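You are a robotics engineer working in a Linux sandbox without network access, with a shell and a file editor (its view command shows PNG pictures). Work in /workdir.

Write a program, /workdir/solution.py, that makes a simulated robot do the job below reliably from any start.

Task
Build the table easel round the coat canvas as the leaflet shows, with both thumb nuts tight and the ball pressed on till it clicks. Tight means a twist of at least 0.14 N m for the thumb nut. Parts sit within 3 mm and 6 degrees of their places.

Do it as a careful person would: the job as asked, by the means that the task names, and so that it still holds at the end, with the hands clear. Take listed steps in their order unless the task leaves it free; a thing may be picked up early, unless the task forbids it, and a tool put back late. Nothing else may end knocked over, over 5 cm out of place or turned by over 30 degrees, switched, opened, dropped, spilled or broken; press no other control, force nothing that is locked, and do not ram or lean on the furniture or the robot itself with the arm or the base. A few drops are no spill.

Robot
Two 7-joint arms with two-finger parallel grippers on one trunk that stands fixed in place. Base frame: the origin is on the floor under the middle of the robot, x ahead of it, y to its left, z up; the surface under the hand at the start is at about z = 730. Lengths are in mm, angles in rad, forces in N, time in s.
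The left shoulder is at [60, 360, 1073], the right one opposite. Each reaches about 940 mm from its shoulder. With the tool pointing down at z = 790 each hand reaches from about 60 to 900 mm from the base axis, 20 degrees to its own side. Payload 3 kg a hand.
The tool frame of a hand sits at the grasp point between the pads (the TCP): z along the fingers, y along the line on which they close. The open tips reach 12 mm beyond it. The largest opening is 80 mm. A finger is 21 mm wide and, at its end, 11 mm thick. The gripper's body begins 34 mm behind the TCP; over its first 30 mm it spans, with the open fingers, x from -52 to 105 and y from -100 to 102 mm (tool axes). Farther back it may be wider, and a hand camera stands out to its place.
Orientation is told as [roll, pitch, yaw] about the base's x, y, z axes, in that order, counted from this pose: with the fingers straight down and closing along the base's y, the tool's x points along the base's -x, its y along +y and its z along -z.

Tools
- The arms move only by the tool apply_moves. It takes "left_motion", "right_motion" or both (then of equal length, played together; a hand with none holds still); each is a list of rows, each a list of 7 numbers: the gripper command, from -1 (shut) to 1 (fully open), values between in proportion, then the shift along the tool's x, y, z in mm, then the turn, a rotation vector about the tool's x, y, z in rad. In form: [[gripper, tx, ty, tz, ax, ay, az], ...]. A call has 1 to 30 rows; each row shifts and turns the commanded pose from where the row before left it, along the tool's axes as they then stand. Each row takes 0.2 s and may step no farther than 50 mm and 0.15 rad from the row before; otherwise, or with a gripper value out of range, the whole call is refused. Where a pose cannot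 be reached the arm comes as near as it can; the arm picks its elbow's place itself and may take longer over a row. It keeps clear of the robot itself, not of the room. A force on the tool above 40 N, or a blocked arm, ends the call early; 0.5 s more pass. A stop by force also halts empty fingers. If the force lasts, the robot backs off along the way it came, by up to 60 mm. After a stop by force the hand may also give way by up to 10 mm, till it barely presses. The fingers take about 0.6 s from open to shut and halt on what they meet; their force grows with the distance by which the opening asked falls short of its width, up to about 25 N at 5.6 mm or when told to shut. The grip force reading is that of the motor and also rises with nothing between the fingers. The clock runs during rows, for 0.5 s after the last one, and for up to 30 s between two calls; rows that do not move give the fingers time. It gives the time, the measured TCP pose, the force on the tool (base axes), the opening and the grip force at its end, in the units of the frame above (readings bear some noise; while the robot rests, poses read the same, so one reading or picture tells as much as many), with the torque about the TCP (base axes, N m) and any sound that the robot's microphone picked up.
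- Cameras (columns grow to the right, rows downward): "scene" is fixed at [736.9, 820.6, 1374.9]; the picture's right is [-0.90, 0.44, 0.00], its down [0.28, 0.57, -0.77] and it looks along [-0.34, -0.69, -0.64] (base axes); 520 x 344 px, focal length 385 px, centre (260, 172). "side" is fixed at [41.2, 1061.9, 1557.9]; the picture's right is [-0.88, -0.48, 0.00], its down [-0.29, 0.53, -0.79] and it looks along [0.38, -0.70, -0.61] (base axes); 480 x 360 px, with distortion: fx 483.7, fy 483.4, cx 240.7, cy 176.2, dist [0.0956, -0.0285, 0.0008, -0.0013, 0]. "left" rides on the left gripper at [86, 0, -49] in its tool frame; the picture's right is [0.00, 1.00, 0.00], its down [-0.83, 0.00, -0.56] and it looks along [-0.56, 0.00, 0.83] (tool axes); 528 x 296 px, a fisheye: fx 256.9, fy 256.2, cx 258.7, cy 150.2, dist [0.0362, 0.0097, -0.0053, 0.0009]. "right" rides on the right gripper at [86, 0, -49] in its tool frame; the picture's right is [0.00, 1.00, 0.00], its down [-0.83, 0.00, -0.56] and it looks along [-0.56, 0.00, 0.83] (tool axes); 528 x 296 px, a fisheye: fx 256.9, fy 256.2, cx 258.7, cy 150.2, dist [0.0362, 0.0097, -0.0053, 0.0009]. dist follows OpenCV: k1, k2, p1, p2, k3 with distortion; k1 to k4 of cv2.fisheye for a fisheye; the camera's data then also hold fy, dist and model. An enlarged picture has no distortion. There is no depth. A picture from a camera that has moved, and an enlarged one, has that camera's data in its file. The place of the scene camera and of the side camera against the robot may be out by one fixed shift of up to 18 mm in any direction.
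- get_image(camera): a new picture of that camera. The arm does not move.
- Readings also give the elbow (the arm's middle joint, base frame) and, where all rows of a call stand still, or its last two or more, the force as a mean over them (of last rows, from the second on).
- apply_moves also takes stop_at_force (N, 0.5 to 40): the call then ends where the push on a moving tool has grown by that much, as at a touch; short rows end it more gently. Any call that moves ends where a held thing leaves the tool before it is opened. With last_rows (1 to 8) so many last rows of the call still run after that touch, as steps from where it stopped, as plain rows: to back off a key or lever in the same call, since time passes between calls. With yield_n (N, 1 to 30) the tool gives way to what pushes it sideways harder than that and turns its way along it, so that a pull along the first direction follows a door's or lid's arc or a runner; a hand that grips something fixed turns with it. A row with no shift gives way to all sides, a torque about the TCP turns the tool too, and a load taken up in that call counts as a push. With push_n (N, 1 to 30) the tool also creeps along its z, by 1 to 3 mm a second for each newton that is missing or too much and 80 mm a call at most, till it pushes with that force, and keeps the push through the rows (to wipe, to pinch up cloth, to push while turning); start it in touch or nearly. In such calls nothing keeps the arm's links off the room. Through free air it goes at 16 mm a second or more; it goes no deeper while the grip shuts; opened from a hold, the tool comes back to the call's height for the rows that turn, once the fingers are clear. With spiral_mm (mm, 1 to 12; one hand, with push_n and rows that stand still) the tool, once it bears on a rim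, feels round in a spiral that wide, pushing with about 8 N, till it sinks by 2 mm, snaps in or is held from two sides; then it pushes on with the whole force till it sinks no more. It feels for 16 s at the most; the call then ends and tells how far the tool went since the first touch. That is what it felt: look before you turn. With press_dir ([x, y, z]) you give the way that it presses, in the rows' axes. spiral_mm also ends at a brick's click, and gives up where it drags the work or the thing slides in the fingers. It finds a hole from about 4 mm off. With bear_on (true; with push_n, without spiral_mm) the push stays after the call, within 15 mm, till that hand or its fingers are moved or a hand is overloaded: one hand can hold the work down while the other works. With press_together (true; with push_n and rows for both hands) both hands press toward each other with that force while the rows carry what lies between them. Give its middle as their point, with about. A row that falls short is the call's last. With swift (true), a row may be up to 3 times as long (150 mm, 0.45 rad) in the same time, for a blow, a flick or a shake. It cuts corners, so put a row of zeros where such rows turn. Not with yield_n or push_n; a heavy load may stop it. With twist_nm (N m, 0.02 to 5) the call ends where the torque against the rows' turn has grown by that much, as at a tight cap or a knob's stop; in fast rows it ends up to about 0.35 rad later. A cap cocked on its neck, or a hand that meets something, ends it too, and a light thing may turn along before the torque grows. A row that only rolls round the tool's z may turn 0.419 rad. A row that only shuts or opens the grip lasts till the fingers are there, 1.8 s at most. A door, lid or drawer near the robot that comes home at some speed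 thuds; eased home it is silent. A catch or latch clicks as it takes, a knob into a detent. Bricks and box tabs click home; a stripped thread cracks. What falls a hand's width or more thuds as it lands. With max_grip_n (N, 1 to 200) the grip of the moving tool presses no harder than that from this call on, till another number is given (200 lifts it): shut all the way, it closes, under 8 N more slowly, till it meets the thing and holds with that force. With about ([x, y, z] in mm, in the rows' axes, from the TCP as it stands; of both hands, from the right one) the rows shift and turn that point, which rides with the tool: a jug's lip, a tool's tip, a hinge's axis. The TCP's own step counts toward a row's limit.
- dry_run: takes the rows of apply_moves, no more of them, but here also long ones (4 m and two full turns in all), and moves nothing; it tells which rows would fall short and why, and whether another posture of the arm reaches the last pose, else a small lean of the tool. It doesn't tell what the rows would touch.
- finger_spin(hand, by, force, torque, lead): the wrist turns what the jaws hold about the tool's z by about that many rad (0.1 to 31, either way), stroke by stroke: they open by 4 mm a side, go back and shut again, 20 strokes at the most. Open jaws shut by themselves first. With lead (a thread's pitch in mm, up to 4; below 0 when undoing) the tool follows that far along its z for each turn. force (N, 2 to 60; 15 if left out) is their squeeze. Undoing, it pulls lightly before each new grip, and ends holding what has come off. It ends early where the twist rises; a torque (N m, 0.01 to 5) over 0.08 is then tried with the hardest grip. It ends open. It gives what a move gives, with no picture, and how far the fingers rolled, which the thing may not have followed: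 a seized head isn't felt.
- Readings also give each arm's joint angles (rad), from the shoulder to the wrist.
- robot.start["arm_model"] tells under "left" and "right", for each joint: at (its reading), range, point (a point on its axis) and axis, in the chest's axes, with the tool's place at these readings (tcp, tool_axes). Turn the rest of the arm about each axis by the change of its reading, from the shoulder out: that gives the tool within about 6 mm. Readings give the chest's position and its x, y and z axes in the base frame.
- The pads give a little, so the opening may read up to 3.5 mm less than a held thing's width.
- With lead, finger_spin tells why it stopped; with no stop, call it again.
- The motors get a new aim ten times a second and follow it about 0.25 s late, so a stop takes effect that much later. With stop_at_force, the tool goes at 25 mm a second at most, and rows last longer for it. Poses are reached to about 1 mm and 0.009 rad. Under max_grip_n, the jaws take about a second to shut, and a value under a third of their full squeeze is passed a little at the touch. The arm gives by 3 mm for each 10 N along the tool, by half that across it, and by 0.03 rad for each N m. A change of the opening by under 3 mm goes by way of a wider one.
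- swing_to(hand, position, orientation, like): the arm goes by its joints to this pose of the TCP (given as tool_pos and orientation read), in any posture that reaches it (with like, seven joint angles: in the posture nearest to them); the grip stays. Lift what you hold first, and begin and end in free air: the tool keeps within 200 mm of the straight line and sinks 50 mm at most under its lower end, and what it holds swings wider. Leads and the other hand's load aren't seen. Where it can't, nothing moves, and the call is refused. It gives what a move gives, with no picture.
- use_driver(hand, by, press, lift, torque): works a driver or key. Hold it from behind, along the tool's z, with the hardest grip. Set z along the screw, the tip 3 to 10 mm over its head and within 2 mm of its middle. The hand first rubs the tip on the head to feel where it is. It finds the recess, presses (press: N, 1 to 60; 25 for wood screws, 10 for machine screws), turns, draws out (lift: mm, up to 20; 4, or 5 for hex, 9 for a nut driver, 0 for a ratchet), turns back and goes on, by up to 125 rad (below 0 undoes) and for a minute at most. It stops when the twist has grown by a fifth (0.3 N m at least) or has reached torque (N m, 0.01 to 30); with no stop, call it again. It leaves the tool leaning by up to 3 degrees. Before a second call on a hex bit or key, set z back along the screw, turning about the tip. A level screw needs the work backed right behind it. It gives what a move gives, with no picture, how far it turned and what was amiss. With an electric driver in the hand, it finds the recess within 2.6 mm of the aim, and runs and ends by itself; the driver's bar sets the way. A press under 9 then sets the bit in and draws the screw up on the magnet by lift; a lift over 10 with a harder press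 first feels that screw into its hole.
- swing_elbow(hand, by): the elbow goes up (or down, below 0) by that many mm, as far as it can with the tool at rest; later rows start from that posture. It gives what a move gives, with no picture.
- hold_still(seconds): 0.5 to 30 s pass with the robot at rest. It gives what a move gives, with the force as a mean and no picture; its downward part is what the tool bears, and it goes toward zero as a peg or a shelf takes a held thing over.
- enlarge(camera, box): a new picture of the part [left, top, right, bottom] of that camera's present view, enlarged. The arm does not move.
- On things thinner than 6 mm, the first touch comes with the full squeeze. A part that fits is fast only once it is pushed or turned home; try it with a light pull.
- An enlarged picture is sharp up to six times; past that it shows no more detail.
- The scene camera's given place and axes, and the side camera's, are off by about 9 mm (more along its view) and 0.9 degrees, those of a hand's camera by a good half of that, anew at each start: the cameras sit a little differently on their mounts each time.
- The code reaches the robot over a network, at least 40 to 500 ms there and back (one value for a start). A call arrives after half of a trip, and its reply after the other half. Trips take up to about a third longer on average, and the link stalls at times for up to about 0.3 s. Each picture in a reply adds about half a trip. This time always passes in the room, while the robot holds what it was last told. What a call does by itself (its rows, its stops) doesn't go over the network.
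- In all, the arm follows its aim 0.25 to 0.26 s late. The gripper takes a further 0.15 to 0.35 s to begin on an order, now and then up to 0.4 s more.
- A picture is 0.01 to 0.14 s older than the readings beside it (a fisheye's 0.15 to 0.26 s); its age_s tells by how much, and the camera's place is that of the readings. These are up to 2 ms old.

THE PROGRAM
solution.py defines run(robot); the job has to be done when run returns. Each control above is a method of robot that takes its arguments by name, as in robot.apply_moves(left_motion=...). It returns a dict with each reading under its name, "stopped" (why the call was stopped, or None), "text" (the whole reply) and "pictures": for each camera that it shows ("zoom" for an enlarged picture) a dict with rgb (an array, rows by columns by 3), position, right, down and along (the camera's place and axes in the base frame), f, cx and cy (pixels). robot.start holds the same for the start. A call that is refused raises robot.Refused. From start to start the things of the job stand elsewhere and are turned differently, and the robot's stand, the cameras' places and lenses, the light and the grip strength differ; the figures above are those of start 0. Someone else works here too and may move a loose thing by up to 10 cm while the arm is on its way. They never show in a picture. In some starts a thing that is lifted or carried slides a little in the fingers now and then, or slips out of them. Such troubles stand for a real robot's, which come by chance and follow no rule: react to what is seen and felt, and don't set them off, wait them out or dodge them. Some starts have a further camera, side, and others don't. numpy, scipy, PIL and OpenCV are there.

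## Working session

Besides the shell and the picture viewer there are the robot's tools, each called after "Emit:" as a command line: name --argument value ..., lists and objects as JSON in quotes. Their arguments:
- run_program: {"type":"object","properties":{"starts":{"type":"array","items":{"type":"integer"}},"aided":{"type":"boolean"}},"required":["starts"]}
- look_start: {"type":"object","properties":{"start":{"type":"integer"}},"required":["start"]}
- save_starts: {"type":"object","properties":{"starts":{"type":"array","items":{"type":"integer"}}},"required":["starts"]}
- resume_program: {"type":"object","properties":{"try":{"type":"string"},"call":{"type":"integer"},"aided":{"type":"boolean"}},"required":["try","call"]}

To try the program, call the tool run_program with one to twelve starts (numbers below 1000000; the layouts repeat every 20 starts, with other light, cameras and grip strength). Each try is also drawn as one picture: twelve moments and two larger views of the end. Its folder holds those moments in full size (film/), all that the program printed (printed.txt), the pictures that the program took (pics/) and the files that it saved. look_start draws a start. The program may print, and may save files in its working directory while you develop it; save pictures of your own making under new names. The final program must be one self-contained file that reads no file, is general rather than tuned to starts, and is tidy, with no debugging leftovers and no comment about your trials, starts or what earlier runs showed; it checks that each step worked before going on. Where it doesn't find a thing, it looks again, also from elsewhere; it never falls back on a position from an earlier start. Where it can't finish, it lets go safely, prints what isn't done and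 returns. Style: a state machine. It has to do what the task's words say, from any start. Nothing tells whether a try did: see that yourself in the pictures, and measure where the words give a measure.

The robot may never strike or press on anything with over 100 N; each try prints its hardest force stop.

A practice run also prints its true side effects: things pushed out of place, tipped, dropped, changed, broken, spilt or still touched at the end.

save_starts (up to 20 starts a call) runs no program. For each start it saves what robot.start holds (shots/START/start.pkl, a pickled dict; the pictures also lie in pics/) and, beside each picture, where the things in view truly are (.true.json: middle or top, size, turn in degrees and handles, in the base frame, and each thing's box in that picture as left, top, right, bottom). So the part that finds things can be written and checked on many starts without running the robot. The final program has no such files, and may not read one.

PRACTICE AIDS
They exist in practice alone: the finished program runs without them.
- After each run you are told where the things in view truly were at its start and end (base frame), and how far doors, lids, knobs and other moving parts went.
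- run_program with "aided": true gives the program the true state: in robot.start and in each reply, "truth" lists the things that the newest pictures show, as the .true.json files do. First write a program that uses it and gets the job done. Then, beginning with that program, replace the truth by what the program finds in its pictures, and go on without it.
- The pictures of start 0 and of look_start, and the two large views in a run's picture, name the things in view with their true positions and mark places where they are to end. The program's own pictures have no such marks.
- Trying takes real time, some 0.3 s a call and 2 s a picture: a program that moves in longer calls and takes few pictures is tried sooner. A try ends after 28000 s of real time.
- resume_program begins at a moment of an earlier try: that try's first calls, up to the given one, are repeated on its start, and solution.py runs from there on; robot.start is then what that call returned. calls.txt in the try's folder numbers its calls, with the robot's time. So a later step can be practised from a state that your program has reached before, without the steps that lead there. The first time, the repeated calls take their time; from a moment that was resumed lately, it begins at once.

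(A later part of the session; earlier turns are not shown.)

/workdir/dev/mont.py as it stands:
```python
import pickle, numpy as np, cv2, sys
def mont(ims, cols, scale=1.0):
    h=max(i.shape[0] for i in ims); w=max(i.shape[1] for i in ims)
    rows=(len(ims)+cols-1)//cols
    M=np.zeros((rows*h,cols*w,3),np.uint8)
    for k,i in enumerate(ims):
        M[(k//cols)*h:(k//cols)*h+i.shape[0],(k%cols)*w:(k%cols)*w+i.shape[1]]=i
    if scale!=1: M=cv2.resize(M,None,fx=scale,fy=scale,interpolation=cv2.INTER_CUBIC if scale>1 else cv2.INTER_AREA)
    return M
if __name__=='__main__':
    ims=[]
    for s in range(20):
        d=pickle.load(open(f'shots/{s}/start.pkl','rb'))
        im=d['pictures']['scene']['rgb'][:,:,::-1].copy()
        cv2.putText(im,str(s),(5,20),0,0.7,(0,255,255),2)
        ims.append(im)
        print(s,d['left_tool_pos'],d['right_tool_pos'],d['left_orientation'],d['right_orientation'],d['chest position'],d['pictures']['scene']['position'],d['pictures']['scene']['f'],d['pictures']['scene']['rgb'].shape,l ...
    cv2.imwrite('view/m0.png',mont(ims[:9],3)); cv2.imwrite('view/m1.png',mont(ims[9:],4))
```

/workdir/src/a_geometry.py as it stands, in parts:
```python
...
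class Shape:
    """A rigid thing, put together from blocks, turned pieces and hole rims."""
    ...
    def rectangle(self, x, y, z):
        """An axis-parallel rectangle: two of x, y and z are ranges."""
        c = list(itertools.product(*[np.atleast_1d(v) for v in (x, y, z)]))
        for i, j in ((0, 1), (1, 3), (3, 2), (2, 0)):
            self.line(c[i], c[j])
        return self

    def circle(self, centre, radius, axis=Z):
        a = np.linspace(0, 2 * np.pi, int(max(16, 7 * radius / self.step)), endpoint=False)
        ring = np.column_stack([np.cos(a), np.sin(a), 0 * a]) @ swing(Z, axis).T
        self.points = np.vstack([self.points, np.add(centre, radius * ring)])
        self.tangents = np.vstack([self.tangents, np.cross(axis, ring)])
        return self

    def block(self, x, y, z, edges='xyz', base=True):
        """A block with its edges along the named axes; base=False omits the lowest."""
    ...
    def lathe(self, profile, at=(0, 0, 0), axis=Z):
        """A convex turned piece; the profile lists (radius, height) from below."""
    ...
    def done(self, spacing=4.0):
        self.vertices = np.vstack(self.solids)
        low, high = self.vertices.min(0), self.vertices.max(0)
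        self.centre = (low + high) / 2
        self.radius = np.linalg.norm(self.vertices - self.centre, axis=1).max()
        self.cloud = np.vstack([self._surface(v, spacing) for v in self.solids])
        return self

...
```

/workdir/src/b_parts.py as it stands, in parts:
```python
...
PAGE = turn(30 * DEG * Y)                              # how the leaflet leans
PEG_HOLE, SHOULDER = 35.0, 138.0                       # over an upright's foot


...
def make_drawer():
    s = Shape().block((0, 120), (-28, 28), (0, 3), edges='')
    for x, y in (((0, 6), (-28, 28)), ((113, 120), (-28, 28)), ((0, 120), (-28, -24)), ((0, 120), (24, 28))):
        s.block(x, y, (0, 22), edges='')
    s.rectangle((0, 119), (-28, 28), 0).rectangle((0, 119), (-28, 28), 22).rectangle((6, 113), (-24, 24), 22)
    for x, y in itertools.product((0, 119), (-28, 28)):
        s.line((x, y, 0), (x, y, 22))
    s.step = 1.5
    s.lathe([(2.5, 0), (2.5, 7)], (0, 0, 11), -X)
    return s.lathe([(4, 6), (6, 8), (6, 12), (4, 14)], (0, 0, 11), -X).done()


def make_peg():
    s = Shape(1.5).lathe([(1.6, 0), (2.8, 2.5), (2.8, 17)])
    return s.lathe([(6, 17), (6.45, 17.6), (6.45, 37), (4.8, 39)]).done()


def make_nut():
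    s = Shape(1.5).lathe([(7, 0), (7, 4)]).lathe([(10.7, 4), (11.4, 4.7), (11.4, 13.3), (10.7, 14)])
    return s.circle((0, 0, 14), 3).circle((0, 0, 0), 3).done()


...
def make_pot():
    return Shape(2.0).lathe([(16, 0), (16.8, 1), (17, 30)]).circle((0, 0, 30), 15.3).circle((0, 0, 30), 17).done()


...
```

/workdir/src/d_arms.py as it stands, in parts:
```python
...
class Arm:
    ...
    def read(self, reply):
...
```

```bash
cd /workdir && cat src/f_search.py; cat dev/lib.py dev/collect.py dev/t_close.py
```

```text
# ---------------------------------------------------------------------------
# Finding things: by colour and outline first, then by their edges
# ---------------------------------------------------------------------------

MATERIAL = {'box': 'walnut', 'upright': 'beech', 'ledge': 'beech', 'rail': 'beech', 'mast': 'beech',
            'drawer': 'beech', 'clamp': 'walnut', 'ball': 'walnut', 'peg': 'brass', 'nut': 'brass',
            'pot': 'blue', 'brush': 'red'}
# Hue range (degrees in the plane of log red/green and log green/blue) and least saturation.
HUES = {'beech': (28, 78, 0.09), 'walnut': (2, 52, 0.10), 'brass': (60, 135, 0.17), 'blue': (195, 275, 0.13),
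        'red': (-25, 60, 0.15)}
MAT_TINT = np.array([-0.30, 0.03, -0.78])      # the mat against the table: two hues and brightness
# The directions, in its own axes, that may point up when a part lies about.
RESTS = {'box': [Z], 'upright': [X, Y], 'ledge': [Z, -Z, X, -X], 'rail': [Z, -Z, X], 'mast': [X, Y],
         'drawer': [Z, -Z, Y, -Y], 'clamp': [Z - 0.14 * X, 0.15 * X - Z, X, -X, Y, -Y],
         'ball': [Z, -Z, X, X + Z, X - Z], 'peg': [Z, -Z, X], 'nut': [Z, -Z, X, X + Z],
         'pot': [Z, -Z, X, 2 * Z + X], 'brush': [Z]}
ROUND = {'peg': Z, 'nut': Z, 'ball': Z, 'pot': Z, 'brush': Y}


def ramp(values, low, high):
    return np.clip((values - low) / (high - low), 0, 1)


def tints(view):
    log = np.log(cv2.GaussianBlur(view.rgb.astype(np.float32), (0, 0), 0.8) + 6)
    return np.dstack([log[..., 0] - log[..., 1], log[..., 1] - log[..., 2], log.mean(2)])


def pixel_grid(view, step=1):
    return np.dstack(np.meshgrid(*[np.arange(0, n, step) for n in view.size])).astype(float)


def paint(view, mask, shape, pose, corner=(0, 0)):
    """Mark a shape's outline in a mask whose first pixel is the view's pixel `corner`."""
    for vertices in shape.solids:
        world = apply(pose, vertices)
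        if ((world - view.eye) @ view.pose[:3, 2] > 2).any():
            pixels = np.clip(view.project(world) - corner, -2e4, 2e4)
            cv2.fillConvexPoly(mask, cv2.convexHull(np.round(8 * pixels).astype(np.int32)), 1, shift=3)
    return mask


class Colours:
    """How much each pixel of a view looks like each material, where it may show a loose part."""

    def __init__(self, world, view, known):
        self.view = view
        ground = view.at_height(pixel_grid(view, 4), world.mat.pose[2, 3] - MAT_THICKNESS)
        table = world.on_table(ground) & ((ground - view.eye) @ view.pose[:3, 2] > 0)
        self.free = cv2.resize(table.astype(np.uint8), tuple(view.size), interpolation=cv2.INTER_NEAREST)
        for shape, pose in (*view.screens, *known):
            self.set_aside(shape, pose)
        tint = tints(view)
        on_mat = world.floor(ground) > ground[..., 2] + 1
        whites = (tint[::4, ::4] - on_mat[..., None] * MAT_TINT)[self.free[::4, ::4] > 0]
        white = np.median(whites, 0) if len(whites) > 50 else np.array([0.15, 0.12, 5.1])
        for width in (0.15, 0.08, 0.05, 0.05):
            weight = np.exp(-0.5 * (((whites - white) / (width, width, 0.5)) ** 2).sum(1))
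            white = (weight @ whites + 1e-3 * white) / (weight.sum() + 1e-3)
        tint -= white
        self.hue, self.depth = np.arctan2(tint[..., 1], tint[..., 0]) / DEG, np.hypot(tint[..., 0], tint[..., 1])
        self.light = tint[..., 2].copy()
        self.maps = {}

    def set_aside(self, shape, pose):
        taken = paint(self.view, np.zeros_like(self.free), shape, pose)
        self.free &= 1 - cv2.dilate(taken, np.ones((5, 5), np.uint8))

    def like(self, material):
        if material not in self.maps:
            low, high, least = HUES[material]
            off = np.abs((self.hue - (low + high) / 2 + 180) % 360 - 180) - (high - low) / 2
            likely = ramp(off, 6, -6) * ramp(self.depth, 0.6 * least, 1.4 * least)
            if material == 'walnut':
                likely *= ramp(self.light, 0.0, -0.25)
            self.maps[material] = likely.astype(np.float32)
        return self.maps[material]

    def cover(self, kind, pose):
        """Area and colour share (mm^2) within a part's outline, and in a band round it."""
        view, shape = self.view, SHAPES[kind]
        scale = view.scale(apply(pose, shape.centre))
        band, pixels = int(max(3, 4 * scale)), view.project(apply(pose, shape.vertices))
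        low = np.clip(pixels.min(0) - band - 2, 0, view.size).astype(int)
        high = np.clip(pixels.max(0) + band + 3, 0, view.size).astype(int)
        if (high <= low).any():
            return np.zeros(4)
        window = np.s_[low[1]:high[1], low[0]:high[0]]
        free, likely = self.free[window] > 0, self.like(MATERIAL[kind])[window]
        if kind in ('drawer', 'box'):
            likely = np.maximum(likely, self.like('brass')[window])
        outside = 1 - paint(view, np.zeros(free.shape, np.uint8), shape, pose, low)
        away = cv2.distanceTransform(outside, cv2.DIST_L2, 3)
        inside, round_it = free & (away == 0), free & (away > 1.1) & (away <= band + 1)
        return np.array([inside.sum(), likely[inside].sum(), round_it.sum(), likely[round_it].sum()]) / scale ** 2


def colour_match(kind, pose, colours):
    """Near 1 where the part's colour fills its outline and ends there."""
    area, filled, band, spilt = sum(c.cover(kind, pose) for c in colours)
    return filled / (area + 30) - spilt / (band + 30)


def plan_view(colours, material, points):
    """How much the material shows at a sheet of points, over all views."""
    total, weights = 0, 0.05
    for c in colours:
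        pixels = c.view.project_sheet(points)
        steep = unit(c.view.eye - points[::4, ::4])[..., 2].astype(np.float32)
        weight = sample(c.free, pixels) * c.view.contains(pixels) * cv2.resize(steep ** 4, points.shape[1::-1])
        total, weights = total + weight * sample(c.like(material), pixels), weights + weight
    return (total / weights).astype(np.float32)


def grid_step(kind):
    return 4.0 if SHAPES[kind].radius > 45 else 2.5


@functools.lru_cache(maxsize=None)
def footprints(kind):
    """For each way a part can lie: its pose over its middle, that middle's height, and a template."""
    shape, step, found = SHAPES[kind], grid_step(kind), []
    middle = shape.cloud.mean(0)
    half = int((shape.radius + 14) / step)
    for rest, up in enumerate(RESTS[kind]):
        upright = kind in ROUND and abs(unit(up) @ ROUND[kind]) > 0.99
        for yaw in np.linspace(0, 2 * np.pi, 1 if upright else 36 if shape.radius > 45 else 12, endpoint=False):
            pose = frame(R=rot(yaw * Z) @ swing(up, Z)) @ frame(-middle)
            mask = np.zeros((2 * half + 1,) * 2, np.uint8)
            for vertices in shape.solids:
                corners = np.round(8 * (apply(pose, vertices)[:, 1::-1] / step + half)).astype(np.int32)
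                cv2.fillConvexPoly(mask, cv2.convexHull(corners), 1, shift=3)
            band = cv2.dilate(mask, np.ones((3, 3), np.uint8), iterations=int(8 / step)) - mask
            template = (mask / mask.sum() - band / band.sum()).astype(np.float32)
            found.append((rest, pose, -apply(pose, shape.vertices)[:, 2].min(), template))
    return found


def guesses(world, kind, colours, middle, half, places):
    """Likely poses of a part within a rectangle, in lists that share one place."""
    axes = [np.arange(m - h, m + h, grid_step(kind)) for m, h in zip(middle, half)]
    ground = np.dstack([*np.meshgrid(*axes, indexing='ij'), np.zeros((len(axes[0]), len(axes[1])))])
    ground[..., 2] = cv2.dilate(world.floor(ground), np.ones((5, 5), np.uint8))
    sheets, peaks = {}, []
    for rest, pose, height, template in footprints(kind):
        lift = 4 * round(height / 4)
        if lift not in sheets:
            sheets[lift] = plan_view(colours, MATERIAL[kind], ground + lift * Z)
        scores = cv2.filter2D(sheets[lift], -1, template, borderType=cv2.BORDER_CONSTANT)
        for _ in range(places):
            i, j = np.unravel_index(scores.argmax(), scores.shape)
            peaks.append((scores[i, j], rest, shifted(pose, ground[i, j] + height * Z)))
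            scores[max(i - 7, 0):i + 8, max(j - 7, 0):j + 8] = -1
    found, shape = [], SHAPES[kind]
    for score, rest, pose in sorted(peaks, key=lambda peak: -peak[0]):
        here = apply(pose, shape.centre)
        place = next((p for p in found if np.linalg.norm((p[0] - here)[:2]) < max(18, 0.4 * shape.radius)), None)
        if not place and len(found) < places and score > 0.25:
            found.append((here, score, [(rest, pose)]))
        elif place and score > 0.65 * place[1]:
            alike = [other for r, other in place[2] if r == rest]
            if len(alike) < 4 and all(gap(other, pose)[1] > 1.0 for other in alike):
                place[2].append((rest, pose))
    return [[pose for _, pose in poses] for _, _, poses in found]


def best_views(views, point, count):
    """The views that show a point largest."""
    seen = [view for view in views if view.contains(view.project(point), 10) and not view.hidden(point[None])[0]]
    return sorted(seen, key=lambda view: -view.scale(point))[:count]


def lookalikes(kind, pose):
    """The pose, and others in which the part would show much the same outline."""
    shape = SHAPES[kind]
    if kind == 'ball':
        return [pose]
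    middle = frame(np.median(shape.cloud, 0) if kind == 'drawer' else shape.cloud.mean(0))
    turns = [np.pi * X] if kind in ROUND else [np.pi * X, np.pi * Y, np.pi * Z]
    turns += [np.pi / 2 * Z, -np.pi / 2 * Z] * (kind in ('clamp', 'upright'))
    poses = [pose] + [pose @ middle @ turn(vector) @ inv(middle) for vector in turns]
    length = np.eye(3)[np.ptp(shape.vertices, axis=0).argmax()]
    return poses + [pose @ frame(d * length) for d in (-6, 6) if shape.radius > 45]


def identify(world, kind, poses, colours, others):
    """Fit each guess of how a part lies; gives the best one's score and pose."""
    shape = SHAPES[kind]
    views = best_views([c.view for c in colours], apply(poses[0], shape.centre), 4)
    others = [(s, T) for s, T in others
              if any(screened(view.eye, apply(poses[0], shape.vertices), [(s, T)]).any() for view in views)]

    def rating(pose):
        share, count = agreement(shape, pose, views, others)
        points = apply(pose, shape.cloud)
        lift = (points[:, 2] - world.floor(points)).min()
        return share + colour_match(kind, pose, colours) - 0.05 * max(-lift - 2, lift - 10, 0), share * count

    def ranked(poses, reaches):
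        poses = [fit(shape, pose, views, reaches, (6, 6, 5, 0.2, 0.2, 0.25), others) for pose in poses]
        scores, supports = np.array([rating(pose) for pose in poses]).T
        return [(scores[i] / 2, poses[i]) for i in np.argsort(-scores - 0.6 * supports / (supports.max() + 1))]

    poses = [pose for _, pose in ranked(poses, (6, 4, 3, 2, 1.5))]
    poses = [pose for _, pose in ranked(lookalikes(kind, poses[0]) + poses[1:3], (3, 2, 1.5, 1))]
    return ranked(poses[:2], (1.5, 1, 0.7, 0.7))[0]


def find_parts(world, kinds, views, known, middle, half):
    """Look for parts of the listed kinds within a rectangle; gives (kind, pose) of those found.

    known lists the solids that are accounted for. Large parts are settled first.
    """
    known, found = list(known), []
    colours = [Colours(world, view, known) for view in views]
    for group in (('box',), ('drawer', 'ledge'), ('rail', 'upright'), ('mast', 'clamp', 'pot'),
                  ('brush',), ('nut', 'peg', 'ball')):
        wanted, rated = [kind for kind in kinds if kind in group], []
        for kind in set(wanted):
            places = 1 + sum(MATERIAL[other] == MATERIAL[kind] for other in wanted)
            for poses in guesses(world, kind, colours, middle, half, places):
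                rated.append((*identify(world, kind, poses, colours, known), kind))
        for score, pose, kind in sorted(rated, key=lambda entry: -entry[0]):
            if kind in wanted and score > 0.5 and colour_match(kind, pose, colours) > 0.35:
                wanted.remove(kind)
                found.append((kind, pose))
                known.append((SHAPES[kind], pose))
                for c in colours:
                    c.set_aside(SHAPES[kind], pose)
    return found


def find_mat(views):
    """The pose of the one large green rectangle on the table, or None."""
    step = 6.0
    axes = np.arange(0, 1300, step), np.arange(-900, 900, step)
    ground = np.dstack([*np.meshgrid(*axes, indexing='ij'), np.full((len(axes[0]), len(axes[1])), TABLE_HEIGHT)])
    total, weights = 0, 0.01
    for view in views:
        pixels = view.project_sheet(ground)
        free = np.zeros(view.rgb.shape[:2], np.uint8)
        for shape, pose in view.screens:
            paint(view, free, shape, pose)
        weight = view.contains(pixels) * (1.0 - sample(free, pixels))
        tint = sample(tints(view), pixels)
        tint -= np.median(tint[weight > 0], 0)
        total, weights = total + weight * ramp(tint[..., 0], -0.12, -0.24) * (tint[..., 2] < 0), weights + weight
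    green, best = (total / weights).astype(np.float32), (0.3, None)
    square = np.dstack(np.meshgrid(*[np.arange(-72, 73) * step] * 2, indexing='ij'))
    for yaw in np.arange(-88, 90, 2) * DEG:
        out = (np.abs(square @ rot(yaw * Z)[:2, :2]) - MAT_HALF).max(2)
        inner, outer = (out < 0) & (out > -25), (out > 0) & (out < 25)
        scores = cv2.filter2D(green, -1, (inner / inner.sum() - outer / outer.sum()).astype(np.float32))
        if scores.max() > best[0]:
            place = ground[np.unravel_index(scores.argmax(), scores.shape)]
            best = scores.max(), frame(place + MAT_THICKNESS * Z, rot(yaw * Z))
    return best[1]


def face_points(x, *patches):
    """Points on an upright face, for patches given as (y values, z values)."""
    return np.array([(x, y, z) for ys, zs in patches for y in ys for z in zs], float)


# The dark and the blank places of the two printed things.
PRINTS = {
    'leaflet': (apply(PAGE, face_points(0, ((-148, -120, -92), (30, 55, 78)), ((142, 160, 178), (220,)),
                                        ((22, 40, 55), (32,)), ((40,), (55, 70)), ((-80,), (147,)))),
                apply(PAGE, face_points(0, ((-170, -70), (30, 55, 78)), ((142, 160, 178), (197, 250)),
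                                        ((0, 80), (32, 70)), ((-108, -52), (147,))))),
    'canvas': (face_points(-8, ((-16, 0, 16), (25, 45, 62)), ((-9, 9), (92, 104))),
               face_points(-8, ((-43, 43), (25, 50, 75, 130)), ((-28, 28), (135,))))}


def find_print(kind, views, around, reach, others=()):
    """The pose of a printed thing that stands within reach (x, y, yaw) of a pose, and its edges' score."""
    dark, blank = PRINTS[kind]
    signs = np.r_[np.full(len(dark), -1 / len(dark)), np.full(len(blank), 1 / len(blank))]
    shifts = np.array(list(itertools.product(*[np.arange(-r, r + 1, 6.0) for r in reach[:2]], [0])))
    lights = [cv2.GaussianBlur(tints(view)[..., 2], (0, 0), 2.0) for view in views]
    rated = []
    for yaw in np.arange(-reach[2], reach[2] + 1, 3) * DEG:
        points = apply(around, shifts[:, None] + np.vstack([dark, blank]) @ rot(yaw * Z).T)
        scores = 0
        for view, light in zip(views, lights):
            pixels = view.project_sheet(points)
            seen, values = view.contains(pixels), sample(light, pixels)
            mean = (values * seen).sum(1, keepdims=True) / (seen.sum(1, keepdims=True) + 1e-6)
            scores = scores + (np.clip(values - mean, -0.4, 0.4) * seen) @ signs
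        rated.append((scores.max(), around @ frame(shifts[scores.argmax()], rot(yaw * Z))))
    shape, fitted = SHAPES[kind], []
    for _, pose in sorted(rated, key=lambda entry: -entry[0])[:3]:
        pose = fit(shape, pose, views, (8, 6, 4, 3, 2, 1.5, 1), (10, 10, 1, 0.002, 0.002, 0.1), others)
        fitted.append((agreement(shape, pose, views, others, 1.0)[0], pose))
    return max(fitted, key=lambda entry: entry[0])
import glob,pickle,sys,time
sys.path.insert(0,'/workdir/dev')
from mont import mont
for _f in sorted(glob.glob('/workdir/src/*.py')): exec(compile(open(_f).read(),_f,'exec'))
np.set_printoptions(precision=2,suppress=True,linewidth=160)
def overlay(view,things,up=1,col=(0,0,255),flip=True,others=(),label=None):
    im=view.rgb[:,:,::-1].copy()
    if up!=1: im=cv2.resize(im,None,fx=up,fy=up,interpolation=cv2.INTER_CUBIC)
    for sh,T in things:
        p,px,n=visible_edges(sh,T,view,others)
        for q in px: cv2.circle(im,tuple(int(round(((v+0.5)*up-0.5)*16)) for v in q),14,col,-1,cv2.LINE_AA,4)
    if flip: im=im[::-1,::-1].copy()
    if label: cv2.putText(im,label,(5,20),0,0.6,(0,255,255),2)
    return im
def p6(T): return np.r_[T[:3,3],np.degrees(rotvec(T))]
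def edge_report(sh,T,views,reach=1.2):
    """per straight edge: 3D offset of the real edge from the model's"""
    acc={}
    for v in views:
        p,px,n=visible_edges(sh,T,v)
        if not len(p): continue
        sc=v.scale(apply(T,sh.centre)); off,st=nearest_edges(v,px,n,reach*sc)
        r=pixel_rates(v,apply(T,p),n)@T[:3,:3]/sc
        for i in range(len(p)):
            j=np.flatnonzero((sh.points==p[i]).all(1))
            if not len(j): continue
            t=np.abs(sh.tangents[j[0]])
            if t.max()<0.99999: continue
            key=tuple('*' if t[a]>0.5 else round(float(p[i,a]),1) for a in range(3))
            acc.setdefault(key,[]).append((*r[i],off[i]/sc,st[i]))
    out=[]
    for k,a in sorted(acc.items(),key=lambda x:str(x[0])):
        a=np.array(a)
        if a[:,4].sum()<5: continue
        s=robust_step(a[:,:3],a[:,3],a[:,4],0.25,np.eye(3)*0.3,np.zeros(3))
        out.append('('+' '.join('*' if k[i]=='*' else f'{k[i]:g}{s[i]:+.1f}' for i in range(3))+')')
    print(' '.join(out))
NAMES={'upright':'easel upright','ledge':'easel ledge','rail':'head rail','mast':'easel mast','drawer':'pencil drawer','clamp':'canvas clamp','ball':'ball finial','peg':'brass peg','nut':'thumb nut','pot':'blue water pot','brush':'short red brush','box':'easel box','canvas':'coat canvas'}
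def load_world(run):
    T,C=pickle.load(open(run+'/world.pkl','rb')); w=World()
    for k,P in T: w.add(k,P)
    w.mat=w.things[0]; cams={}
    for s,(o,st) in zip(SIDES,C): cams[s]=Camera(); cams[s].offset=o; cams[s].stretch=st
    return w,cams
def load_views(run,cams=None):
    out=[]; cams=cams or {s:Camera() for s in SIDES}
    for tag,side,p,arms in pickle.load(open(run+'/log.pkl','rb')):
        v=View(p,cams[side]); v.side=side; v.tag=tag
        v.screens=[((finger_shape if s==side else hand_shape)(round(o)),T) for s,(T,o) in zip(SIDES,arms)]
        out.append(v)
    return out
def vs_truth(s,kind,P):
    c=apply(P,SHAPES[kind].centre)
    t=min([t for t in truth(s) if t['name']==NAMES[kind]],key=lambda t:np.linalg.norm(t['centre']-c))
    return c-t['centre'],np.degrees(np.arccos((P[:3,:3]@(Y if kind=='brush' else Z))[2])),t['tilt']
import json,os
def truth(start):
    out=[]
    for f in ('side','left','right','scene'):
        fn=f'/workdir/shots/{start%20}/pics/000_{f}.true.json'
        if os.path.exists(fn):
            for t in json.load(open(fn))['things']:
                if not any(t['name']==o['name'] and t['centre']==o['centre'] for o in out): out.append(t)
    return out

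LIE=rot(np.pi/2*X)
def kit(b):
    def lying(kind,c): return Thing(kind,frame(b+c,LIE)@frame(-SHAPES[kind].centre))
    return [Thing('mat',frame(b+(-47.5,0,0))),Thing('box',frame(b)),lying('upright',(-172.5,237,15)),lying('upright',(-120.5,237,15)),lying('mast',(87.5,236,17)),Thing('canvas',frame(b+(82.5,-275,0))),Thing('brush',frame(b+(5.5,-225,13)))]
def true_box(start):
    b=np.array([t for t in truth(start) if t['name']=='easel upright'][0]['centre'],float); u=[t['centre'] for t in truth(start) if t['name']=='easel upright']
    b=np.array([np.round((min(x[0] for x in u)+172.5-537.5)/50)*50+537.5,u[0][1]-237,738]); return b
import pickle,json,re,os,time
def dumpv(v): return dict(rgb=v.rgb,f=v.given_f,cx=v.middle[0],cy=v.middle[1],position=v.given[:3,3],right=v.given[:3,0],down=v.given[:3,1],along=v.given[:3,2])
def run(robot):
    cv2.setNumThreads(1)
    rig=Rig(robot); world=World(); log=[]; sc=Scout(rig,world)
    tag=['survey']; orig=Arm.picture
    def pic(arm,p,size):
        v=orig(arm,p,size); log.append((tag[0],arm.side,dumpv(v),[(a.pose,a.opening) for a in rig.arms])); return v
    Arm.picture=pic
    try:
        sc.survey()
        parts=[t for t in world.things if t.kind in('peg','nut','ball','pot','clamp','rail','drawer')]
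        for i,t in sorted(enumerate(parts),key=lambda t:-t[1].centre[1]):
            tag[0]=f'{t.kind}{i}'
            arm=sc.take_turn(sc.nearer_arm(t.centre))
            try: sc.look_round(arm,t,2,2*t.shape.radius+50,max(170,2.6*t.shape.radius))
            except Trouble as e: print(tag,e)
    finally:
        pickle.dump(log,open('log.pkl','wb'))
        pickle.dump(([(t.kind,t.pose) for t in world.things],[(a.camera.offset,a.camera.stretch) for a in rig.arms]),open('world.pkl','wb'))
exec(open('/workdir/dev/lib.py').read())
cv2.setNumThreads(1); ims=[]
for s in map(int,sys.argv[1:]):
    run=f'runs/009_start{s}'; w,cams=load_world(run); V=load_views(run,cams); sc=Scout(None,w)
    E=np.array([vs_truth(s,t.kind,t.pose)[0] for t in w.things if t.kind in NAMES])
    print(s,len(E),'median',np.median(E,0),'sd',1.48*np.median(np.abs(E-np.median(E,0)),0),'max',np.abs(E).max(0),[round(c.stretch*100,2) for c in cams.values()])
    parts=[t for t in w.things if t.kind in('peg','nut','ball','pot','clamp','rail','drawer')]; out='  '
    for i,t in enumerate(parts):
        vs=[v for v in V if v.tag==f'{t.kind}{i}']; t0=time.time()
        F=find_parts(w,[t.kind],vs,sc.known(t),t.centre,(t.shape.radius+30,)*2)
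        if not F: out+=f' {t.kind} NONE;'; ims+=[overlay(v,[(t.shape,t.pose)],label='none') for v in vs]; continue
        P=F[0][1]; e,a,b=vs_truth(s,t.kind,P)
        out+=f' {t.kind} {e.round(1)} {a:.0f}/{b} {agreement(t.shape,P,vs)[0]:.2f} {time.time()-t0:.0f}s;'
        if abs(a-b)>4 or np.abs(e).max()>1.5: ims+=[overlay(v,[(t.shape,P)],label=f'{s} {a:.0f}/{b}') for v in vs]
    print(out)
if ims: cv2.imwrite(f'view/c{sys.argv[1]}.png',mont([i[94:434,94:434] for i in ims],6,0.9))
```

View /workdir/start0/pics/000_scene.png

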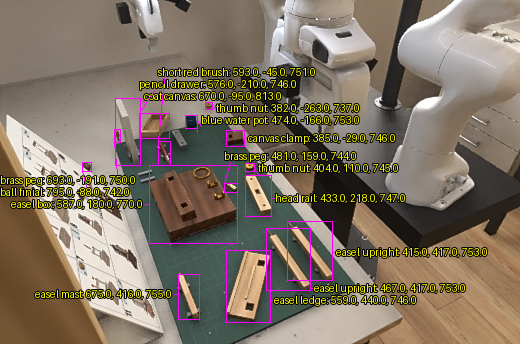

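```bash
cd /workdir && python3 - <<'E'
import re
s=open('src/b_parts.py').read()
s=s.replace("""    for x, y in (((0, 6), (-28, 28)), ((113, 120), (-28, 28)), ((0, 120), (-28, -24)), ((0, 120), (24, 28))):
        s.block(x, y, (0, 22), edges='')
    s.rectangle((0, 119), (-28, 28), 0).rectangle((0, 119), (-28, 28), 22).rectangle((6, 113), (-24, 24), 22)
    for x, y in itertools.product((0, 119), (-28, 28)):""","""    for x, y in (((0, 6), (-28, 28)), ((113, 118.5), (-28, 28)), ((0, 118.5), (-28, -24)), ((0, 118.5), (24, 28))):
        s.block(x, y, (0, 22), edges='')
    s.rectangle((0, 118.5), (-28, 28), 0).rectangle((0, 118.5), (-28, 28), 22).rectangle((6, 113), (-24, 24), 22)
    for x, y in itertools.product((0, 118.5), (-28, 28)):""")
s=s.replace("s = Shape().block((0, 120), (-28, 28), (0, 3), edges='')","s = Shape().block((0, 118.5), (-28, 28), (0, 3), edges='')")
s=s.replace("""    s.lathe([(2.5, 0), (2.5, 7)], (0, 0, 11), -X)
    return s.lathe([(4, 6), (6, 8), (6, 12), (4, 14)], (0, 0, 11), -X).done()""","""    s.lathe([(3.3, 0), (3.3, 7)], (0, 0, 11), -X)
    return s.lathe([(5, 6.5), (6.1, 7.6), (6.1, 12.8), (4.8, 14)], (0, 0, 11), -X).done()""")
s=s.replace("""    s = Shape(1.5).lathe([(1.6, 0), (2.8, 2.5), (2.8, 17)])
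    return s.lathe([(6, 17), (6.45, 17.6), (6.45, 37), (4.8, 39)]).done()""","""    s = Shape(1.5).lathe([(1.6, 0), (2.8, 1.9), (2.8, PEG_PIN)])
    return s.lathe([(6, PEG_PIN), (6.35, PEG_PIN + 0.4), (6.35, 37.2), (4.8, 39)]).done()""")
s=s.replace("PEG_HOLE, SHOULDER = 35.0, 138.0                       # over an upright's foot","PEG_HOLE, SHOULDER = 35.0, 138.0                       # over an upright's foot\nPEG_PIN = 17.5")
s=s.replace("""    s = Shape(1.5).lathe([(7, 0), (7, 4)]).lathe([(10.7, 4), (11.4, 4.7), (11.4, 13.3), (10.7, 14)])
    return s.circle((0, 0, 14), 3).circle((0, 0, 0), 3).done()""","""    s = Shape(1.5).lathe([(6.4, 0), (7, 0.6), (7, 3.8)]).lathe([(10.6, 3.8), (11.7, 4.9), (11.7, 12.9), (10.6, 14)])
    return s.circle((0, 0, 14), 3.3).circle((0, 0, 0), 3.3).done()""")
s=s.replace("""    return Shape(2.0).lathe([(16, 0), (16.8, 1), (17, 30)]).circle((0, 0, 30), 15.3).circle((0, 0, 30), 17).done()""","""    s = Shape(2.0).lathe([(16.5, 0), (17.05, 27.8)]).lathe([(17.4, 27.8), (17.4, 30)])
    return s.circle((0, 0, 30), 15.7).circle((0, 0, 30), 17.4).done()""")
open('src/b_parts.py','w').write(s)
E
ls view | head -80; time python3 dev/t_close.py 4 7 10 13 14
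```

```text
a.png
b.png
c.png
c13.png
c4.png
d.png
leaf.png
m0.png
m1.png
4 16 median [-0.38 -0.49 -0.3 ] sd [0.63 0.32 0.78] max [2.37 2.41 3.89] [np.float64(0.17), np.float64(-0.23)]
   drawer [ 0.2 -0.  -1.1] 0/0 0.77 2s; rail [-0.5 -0.1 -0.7] 1/0 0.94 1s; clamp [-0.9 -1.2 -0.5] 2/2 0.80 2s; pot [ 0.8 -1.2  0.2] 2/0 0.83 1s; nut [ 0.1 -0.9 -1.1] 2/0 0.88 1s; peg [-0.7 -0.9 -1. ] 0/0 0.92 1s; peg [-1.  -1.1  0.1] 90/90 0.87 1s; nut [-0.5 -1.  -0.2] 4/0 0.85 1s; ball [-0.2 -1.3 -0.2] 3/0 0.83 2s;
7 16 median [-0.52  0.58 -0.08] sd [0.36 0.46 0.87] max [1.8  4.45 1.98] [np.float64(0.09), np.float64(-0.25)]
   drawer [-0.9  0.9  0.2] 0/0 0.84 2s; rail [-0.1 -0.  -0.3] 1/0 0.82 2s; clamp [ 0.4 -0.   0. ] 9/8 0.85 2s; pot [-0.2  0.9  0.2] 1/0 0.81 1s; nut [-0.7  1.   0.1] 2/0 0.87 1s; nut [-0.1  0.4 -0.2] 2/0 0.88 1s; ball [-0.1  0.9  0.3] 1/0 0.89 1s; peg [-0.1  0.7 -0. ] 0/0 0.93 1s; peg [-0.3  0.6 -0.5] 0/0 0.95 1s;
10 15 median [-0.34  0.76 -0.53] sd [0.41 0.5  0.47] max [1.21 1.87 2.84] [np.float64(0.01), np.float64(-0.03)]
   drawer [-1.2  0.8 -0.6] 4/5 0.83 2s; rail [ 0.3  0.1 -1.6] 0/0 0.87 1s; clamp [ 0.5  0.4 -1. ] 8/8 0.93 2s; pot [ 0.3  0.8 -0.4] 2/0 0.81 1s; nut [-0.7  0.5 -0.3] 15/15 0.88 1s; nut [-0.6  1.  -0.2] 3/0 0.88 1s; peg [-0.7  0.8 -0.5] 0/0 0.95 0s; ball [-0.7  0.3 -0.3] 156/161 0.80 1s;
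13 16 median [-0.41 -0.11 -0.37] sd [0.41 0.36 0.43] max [ 0.95 24.16  2.58] [np.float64(-0.01), np.float64(-0.2)]
   drawer [ 0.2  1.9 -1. ] 0/0 0.84 3s; rail [ 0.1  0.3 -0.8] 0/0 0.91 1s; clamp [-0.8 -0.6  0.5] 8/8 0.82 2s; pot [-0.3 -0.8  0.1] 3/0 0.80 1s; nut [-0.7 -0.9 -0.2] 2/0 0.89 1s; nut [-0.9  0.1  0.6] 92/90 0.80 1s; peg [-0.6 -0.8  0.5] 90/90 0.91 1s; peg [-1.  -0.3 -0.5] 0/0 0.89 0s; ball [-0.7 -0.6 -0.2] 0/0 0.87 1s;
14 15 median [-0.57 -0.62 -0.62] sd [0.53 0.26 0.73] max [4.26 2.17 5.08] [np.float64(0.12), np.float64(0.19)]
   drawer [-1.4 -0.7 -1.3] 0/0 0.88 2s; rail [-0.5 -0.1 -1. ] 1/0 0.87 1s; clamp [-0.5 -0.8 -1.4] 1/0 0.90 2s; pot [-0.7 -1.1 -1.3] 17/16 0.79 1s; nut [-0.  -1.1 -0.5] 41/45 0.79 1s; nut [ 0.7 -1.  -1.7] 4/0 0.87 1s; peg [-0.4 -0.5 -0.2] 90/90 0.94 1s; ball [-0.6 -0.   0.2] 4/0 0.85 1s;
real	0m57.500s
user	0m52.260s
sys	0m3.706s
```

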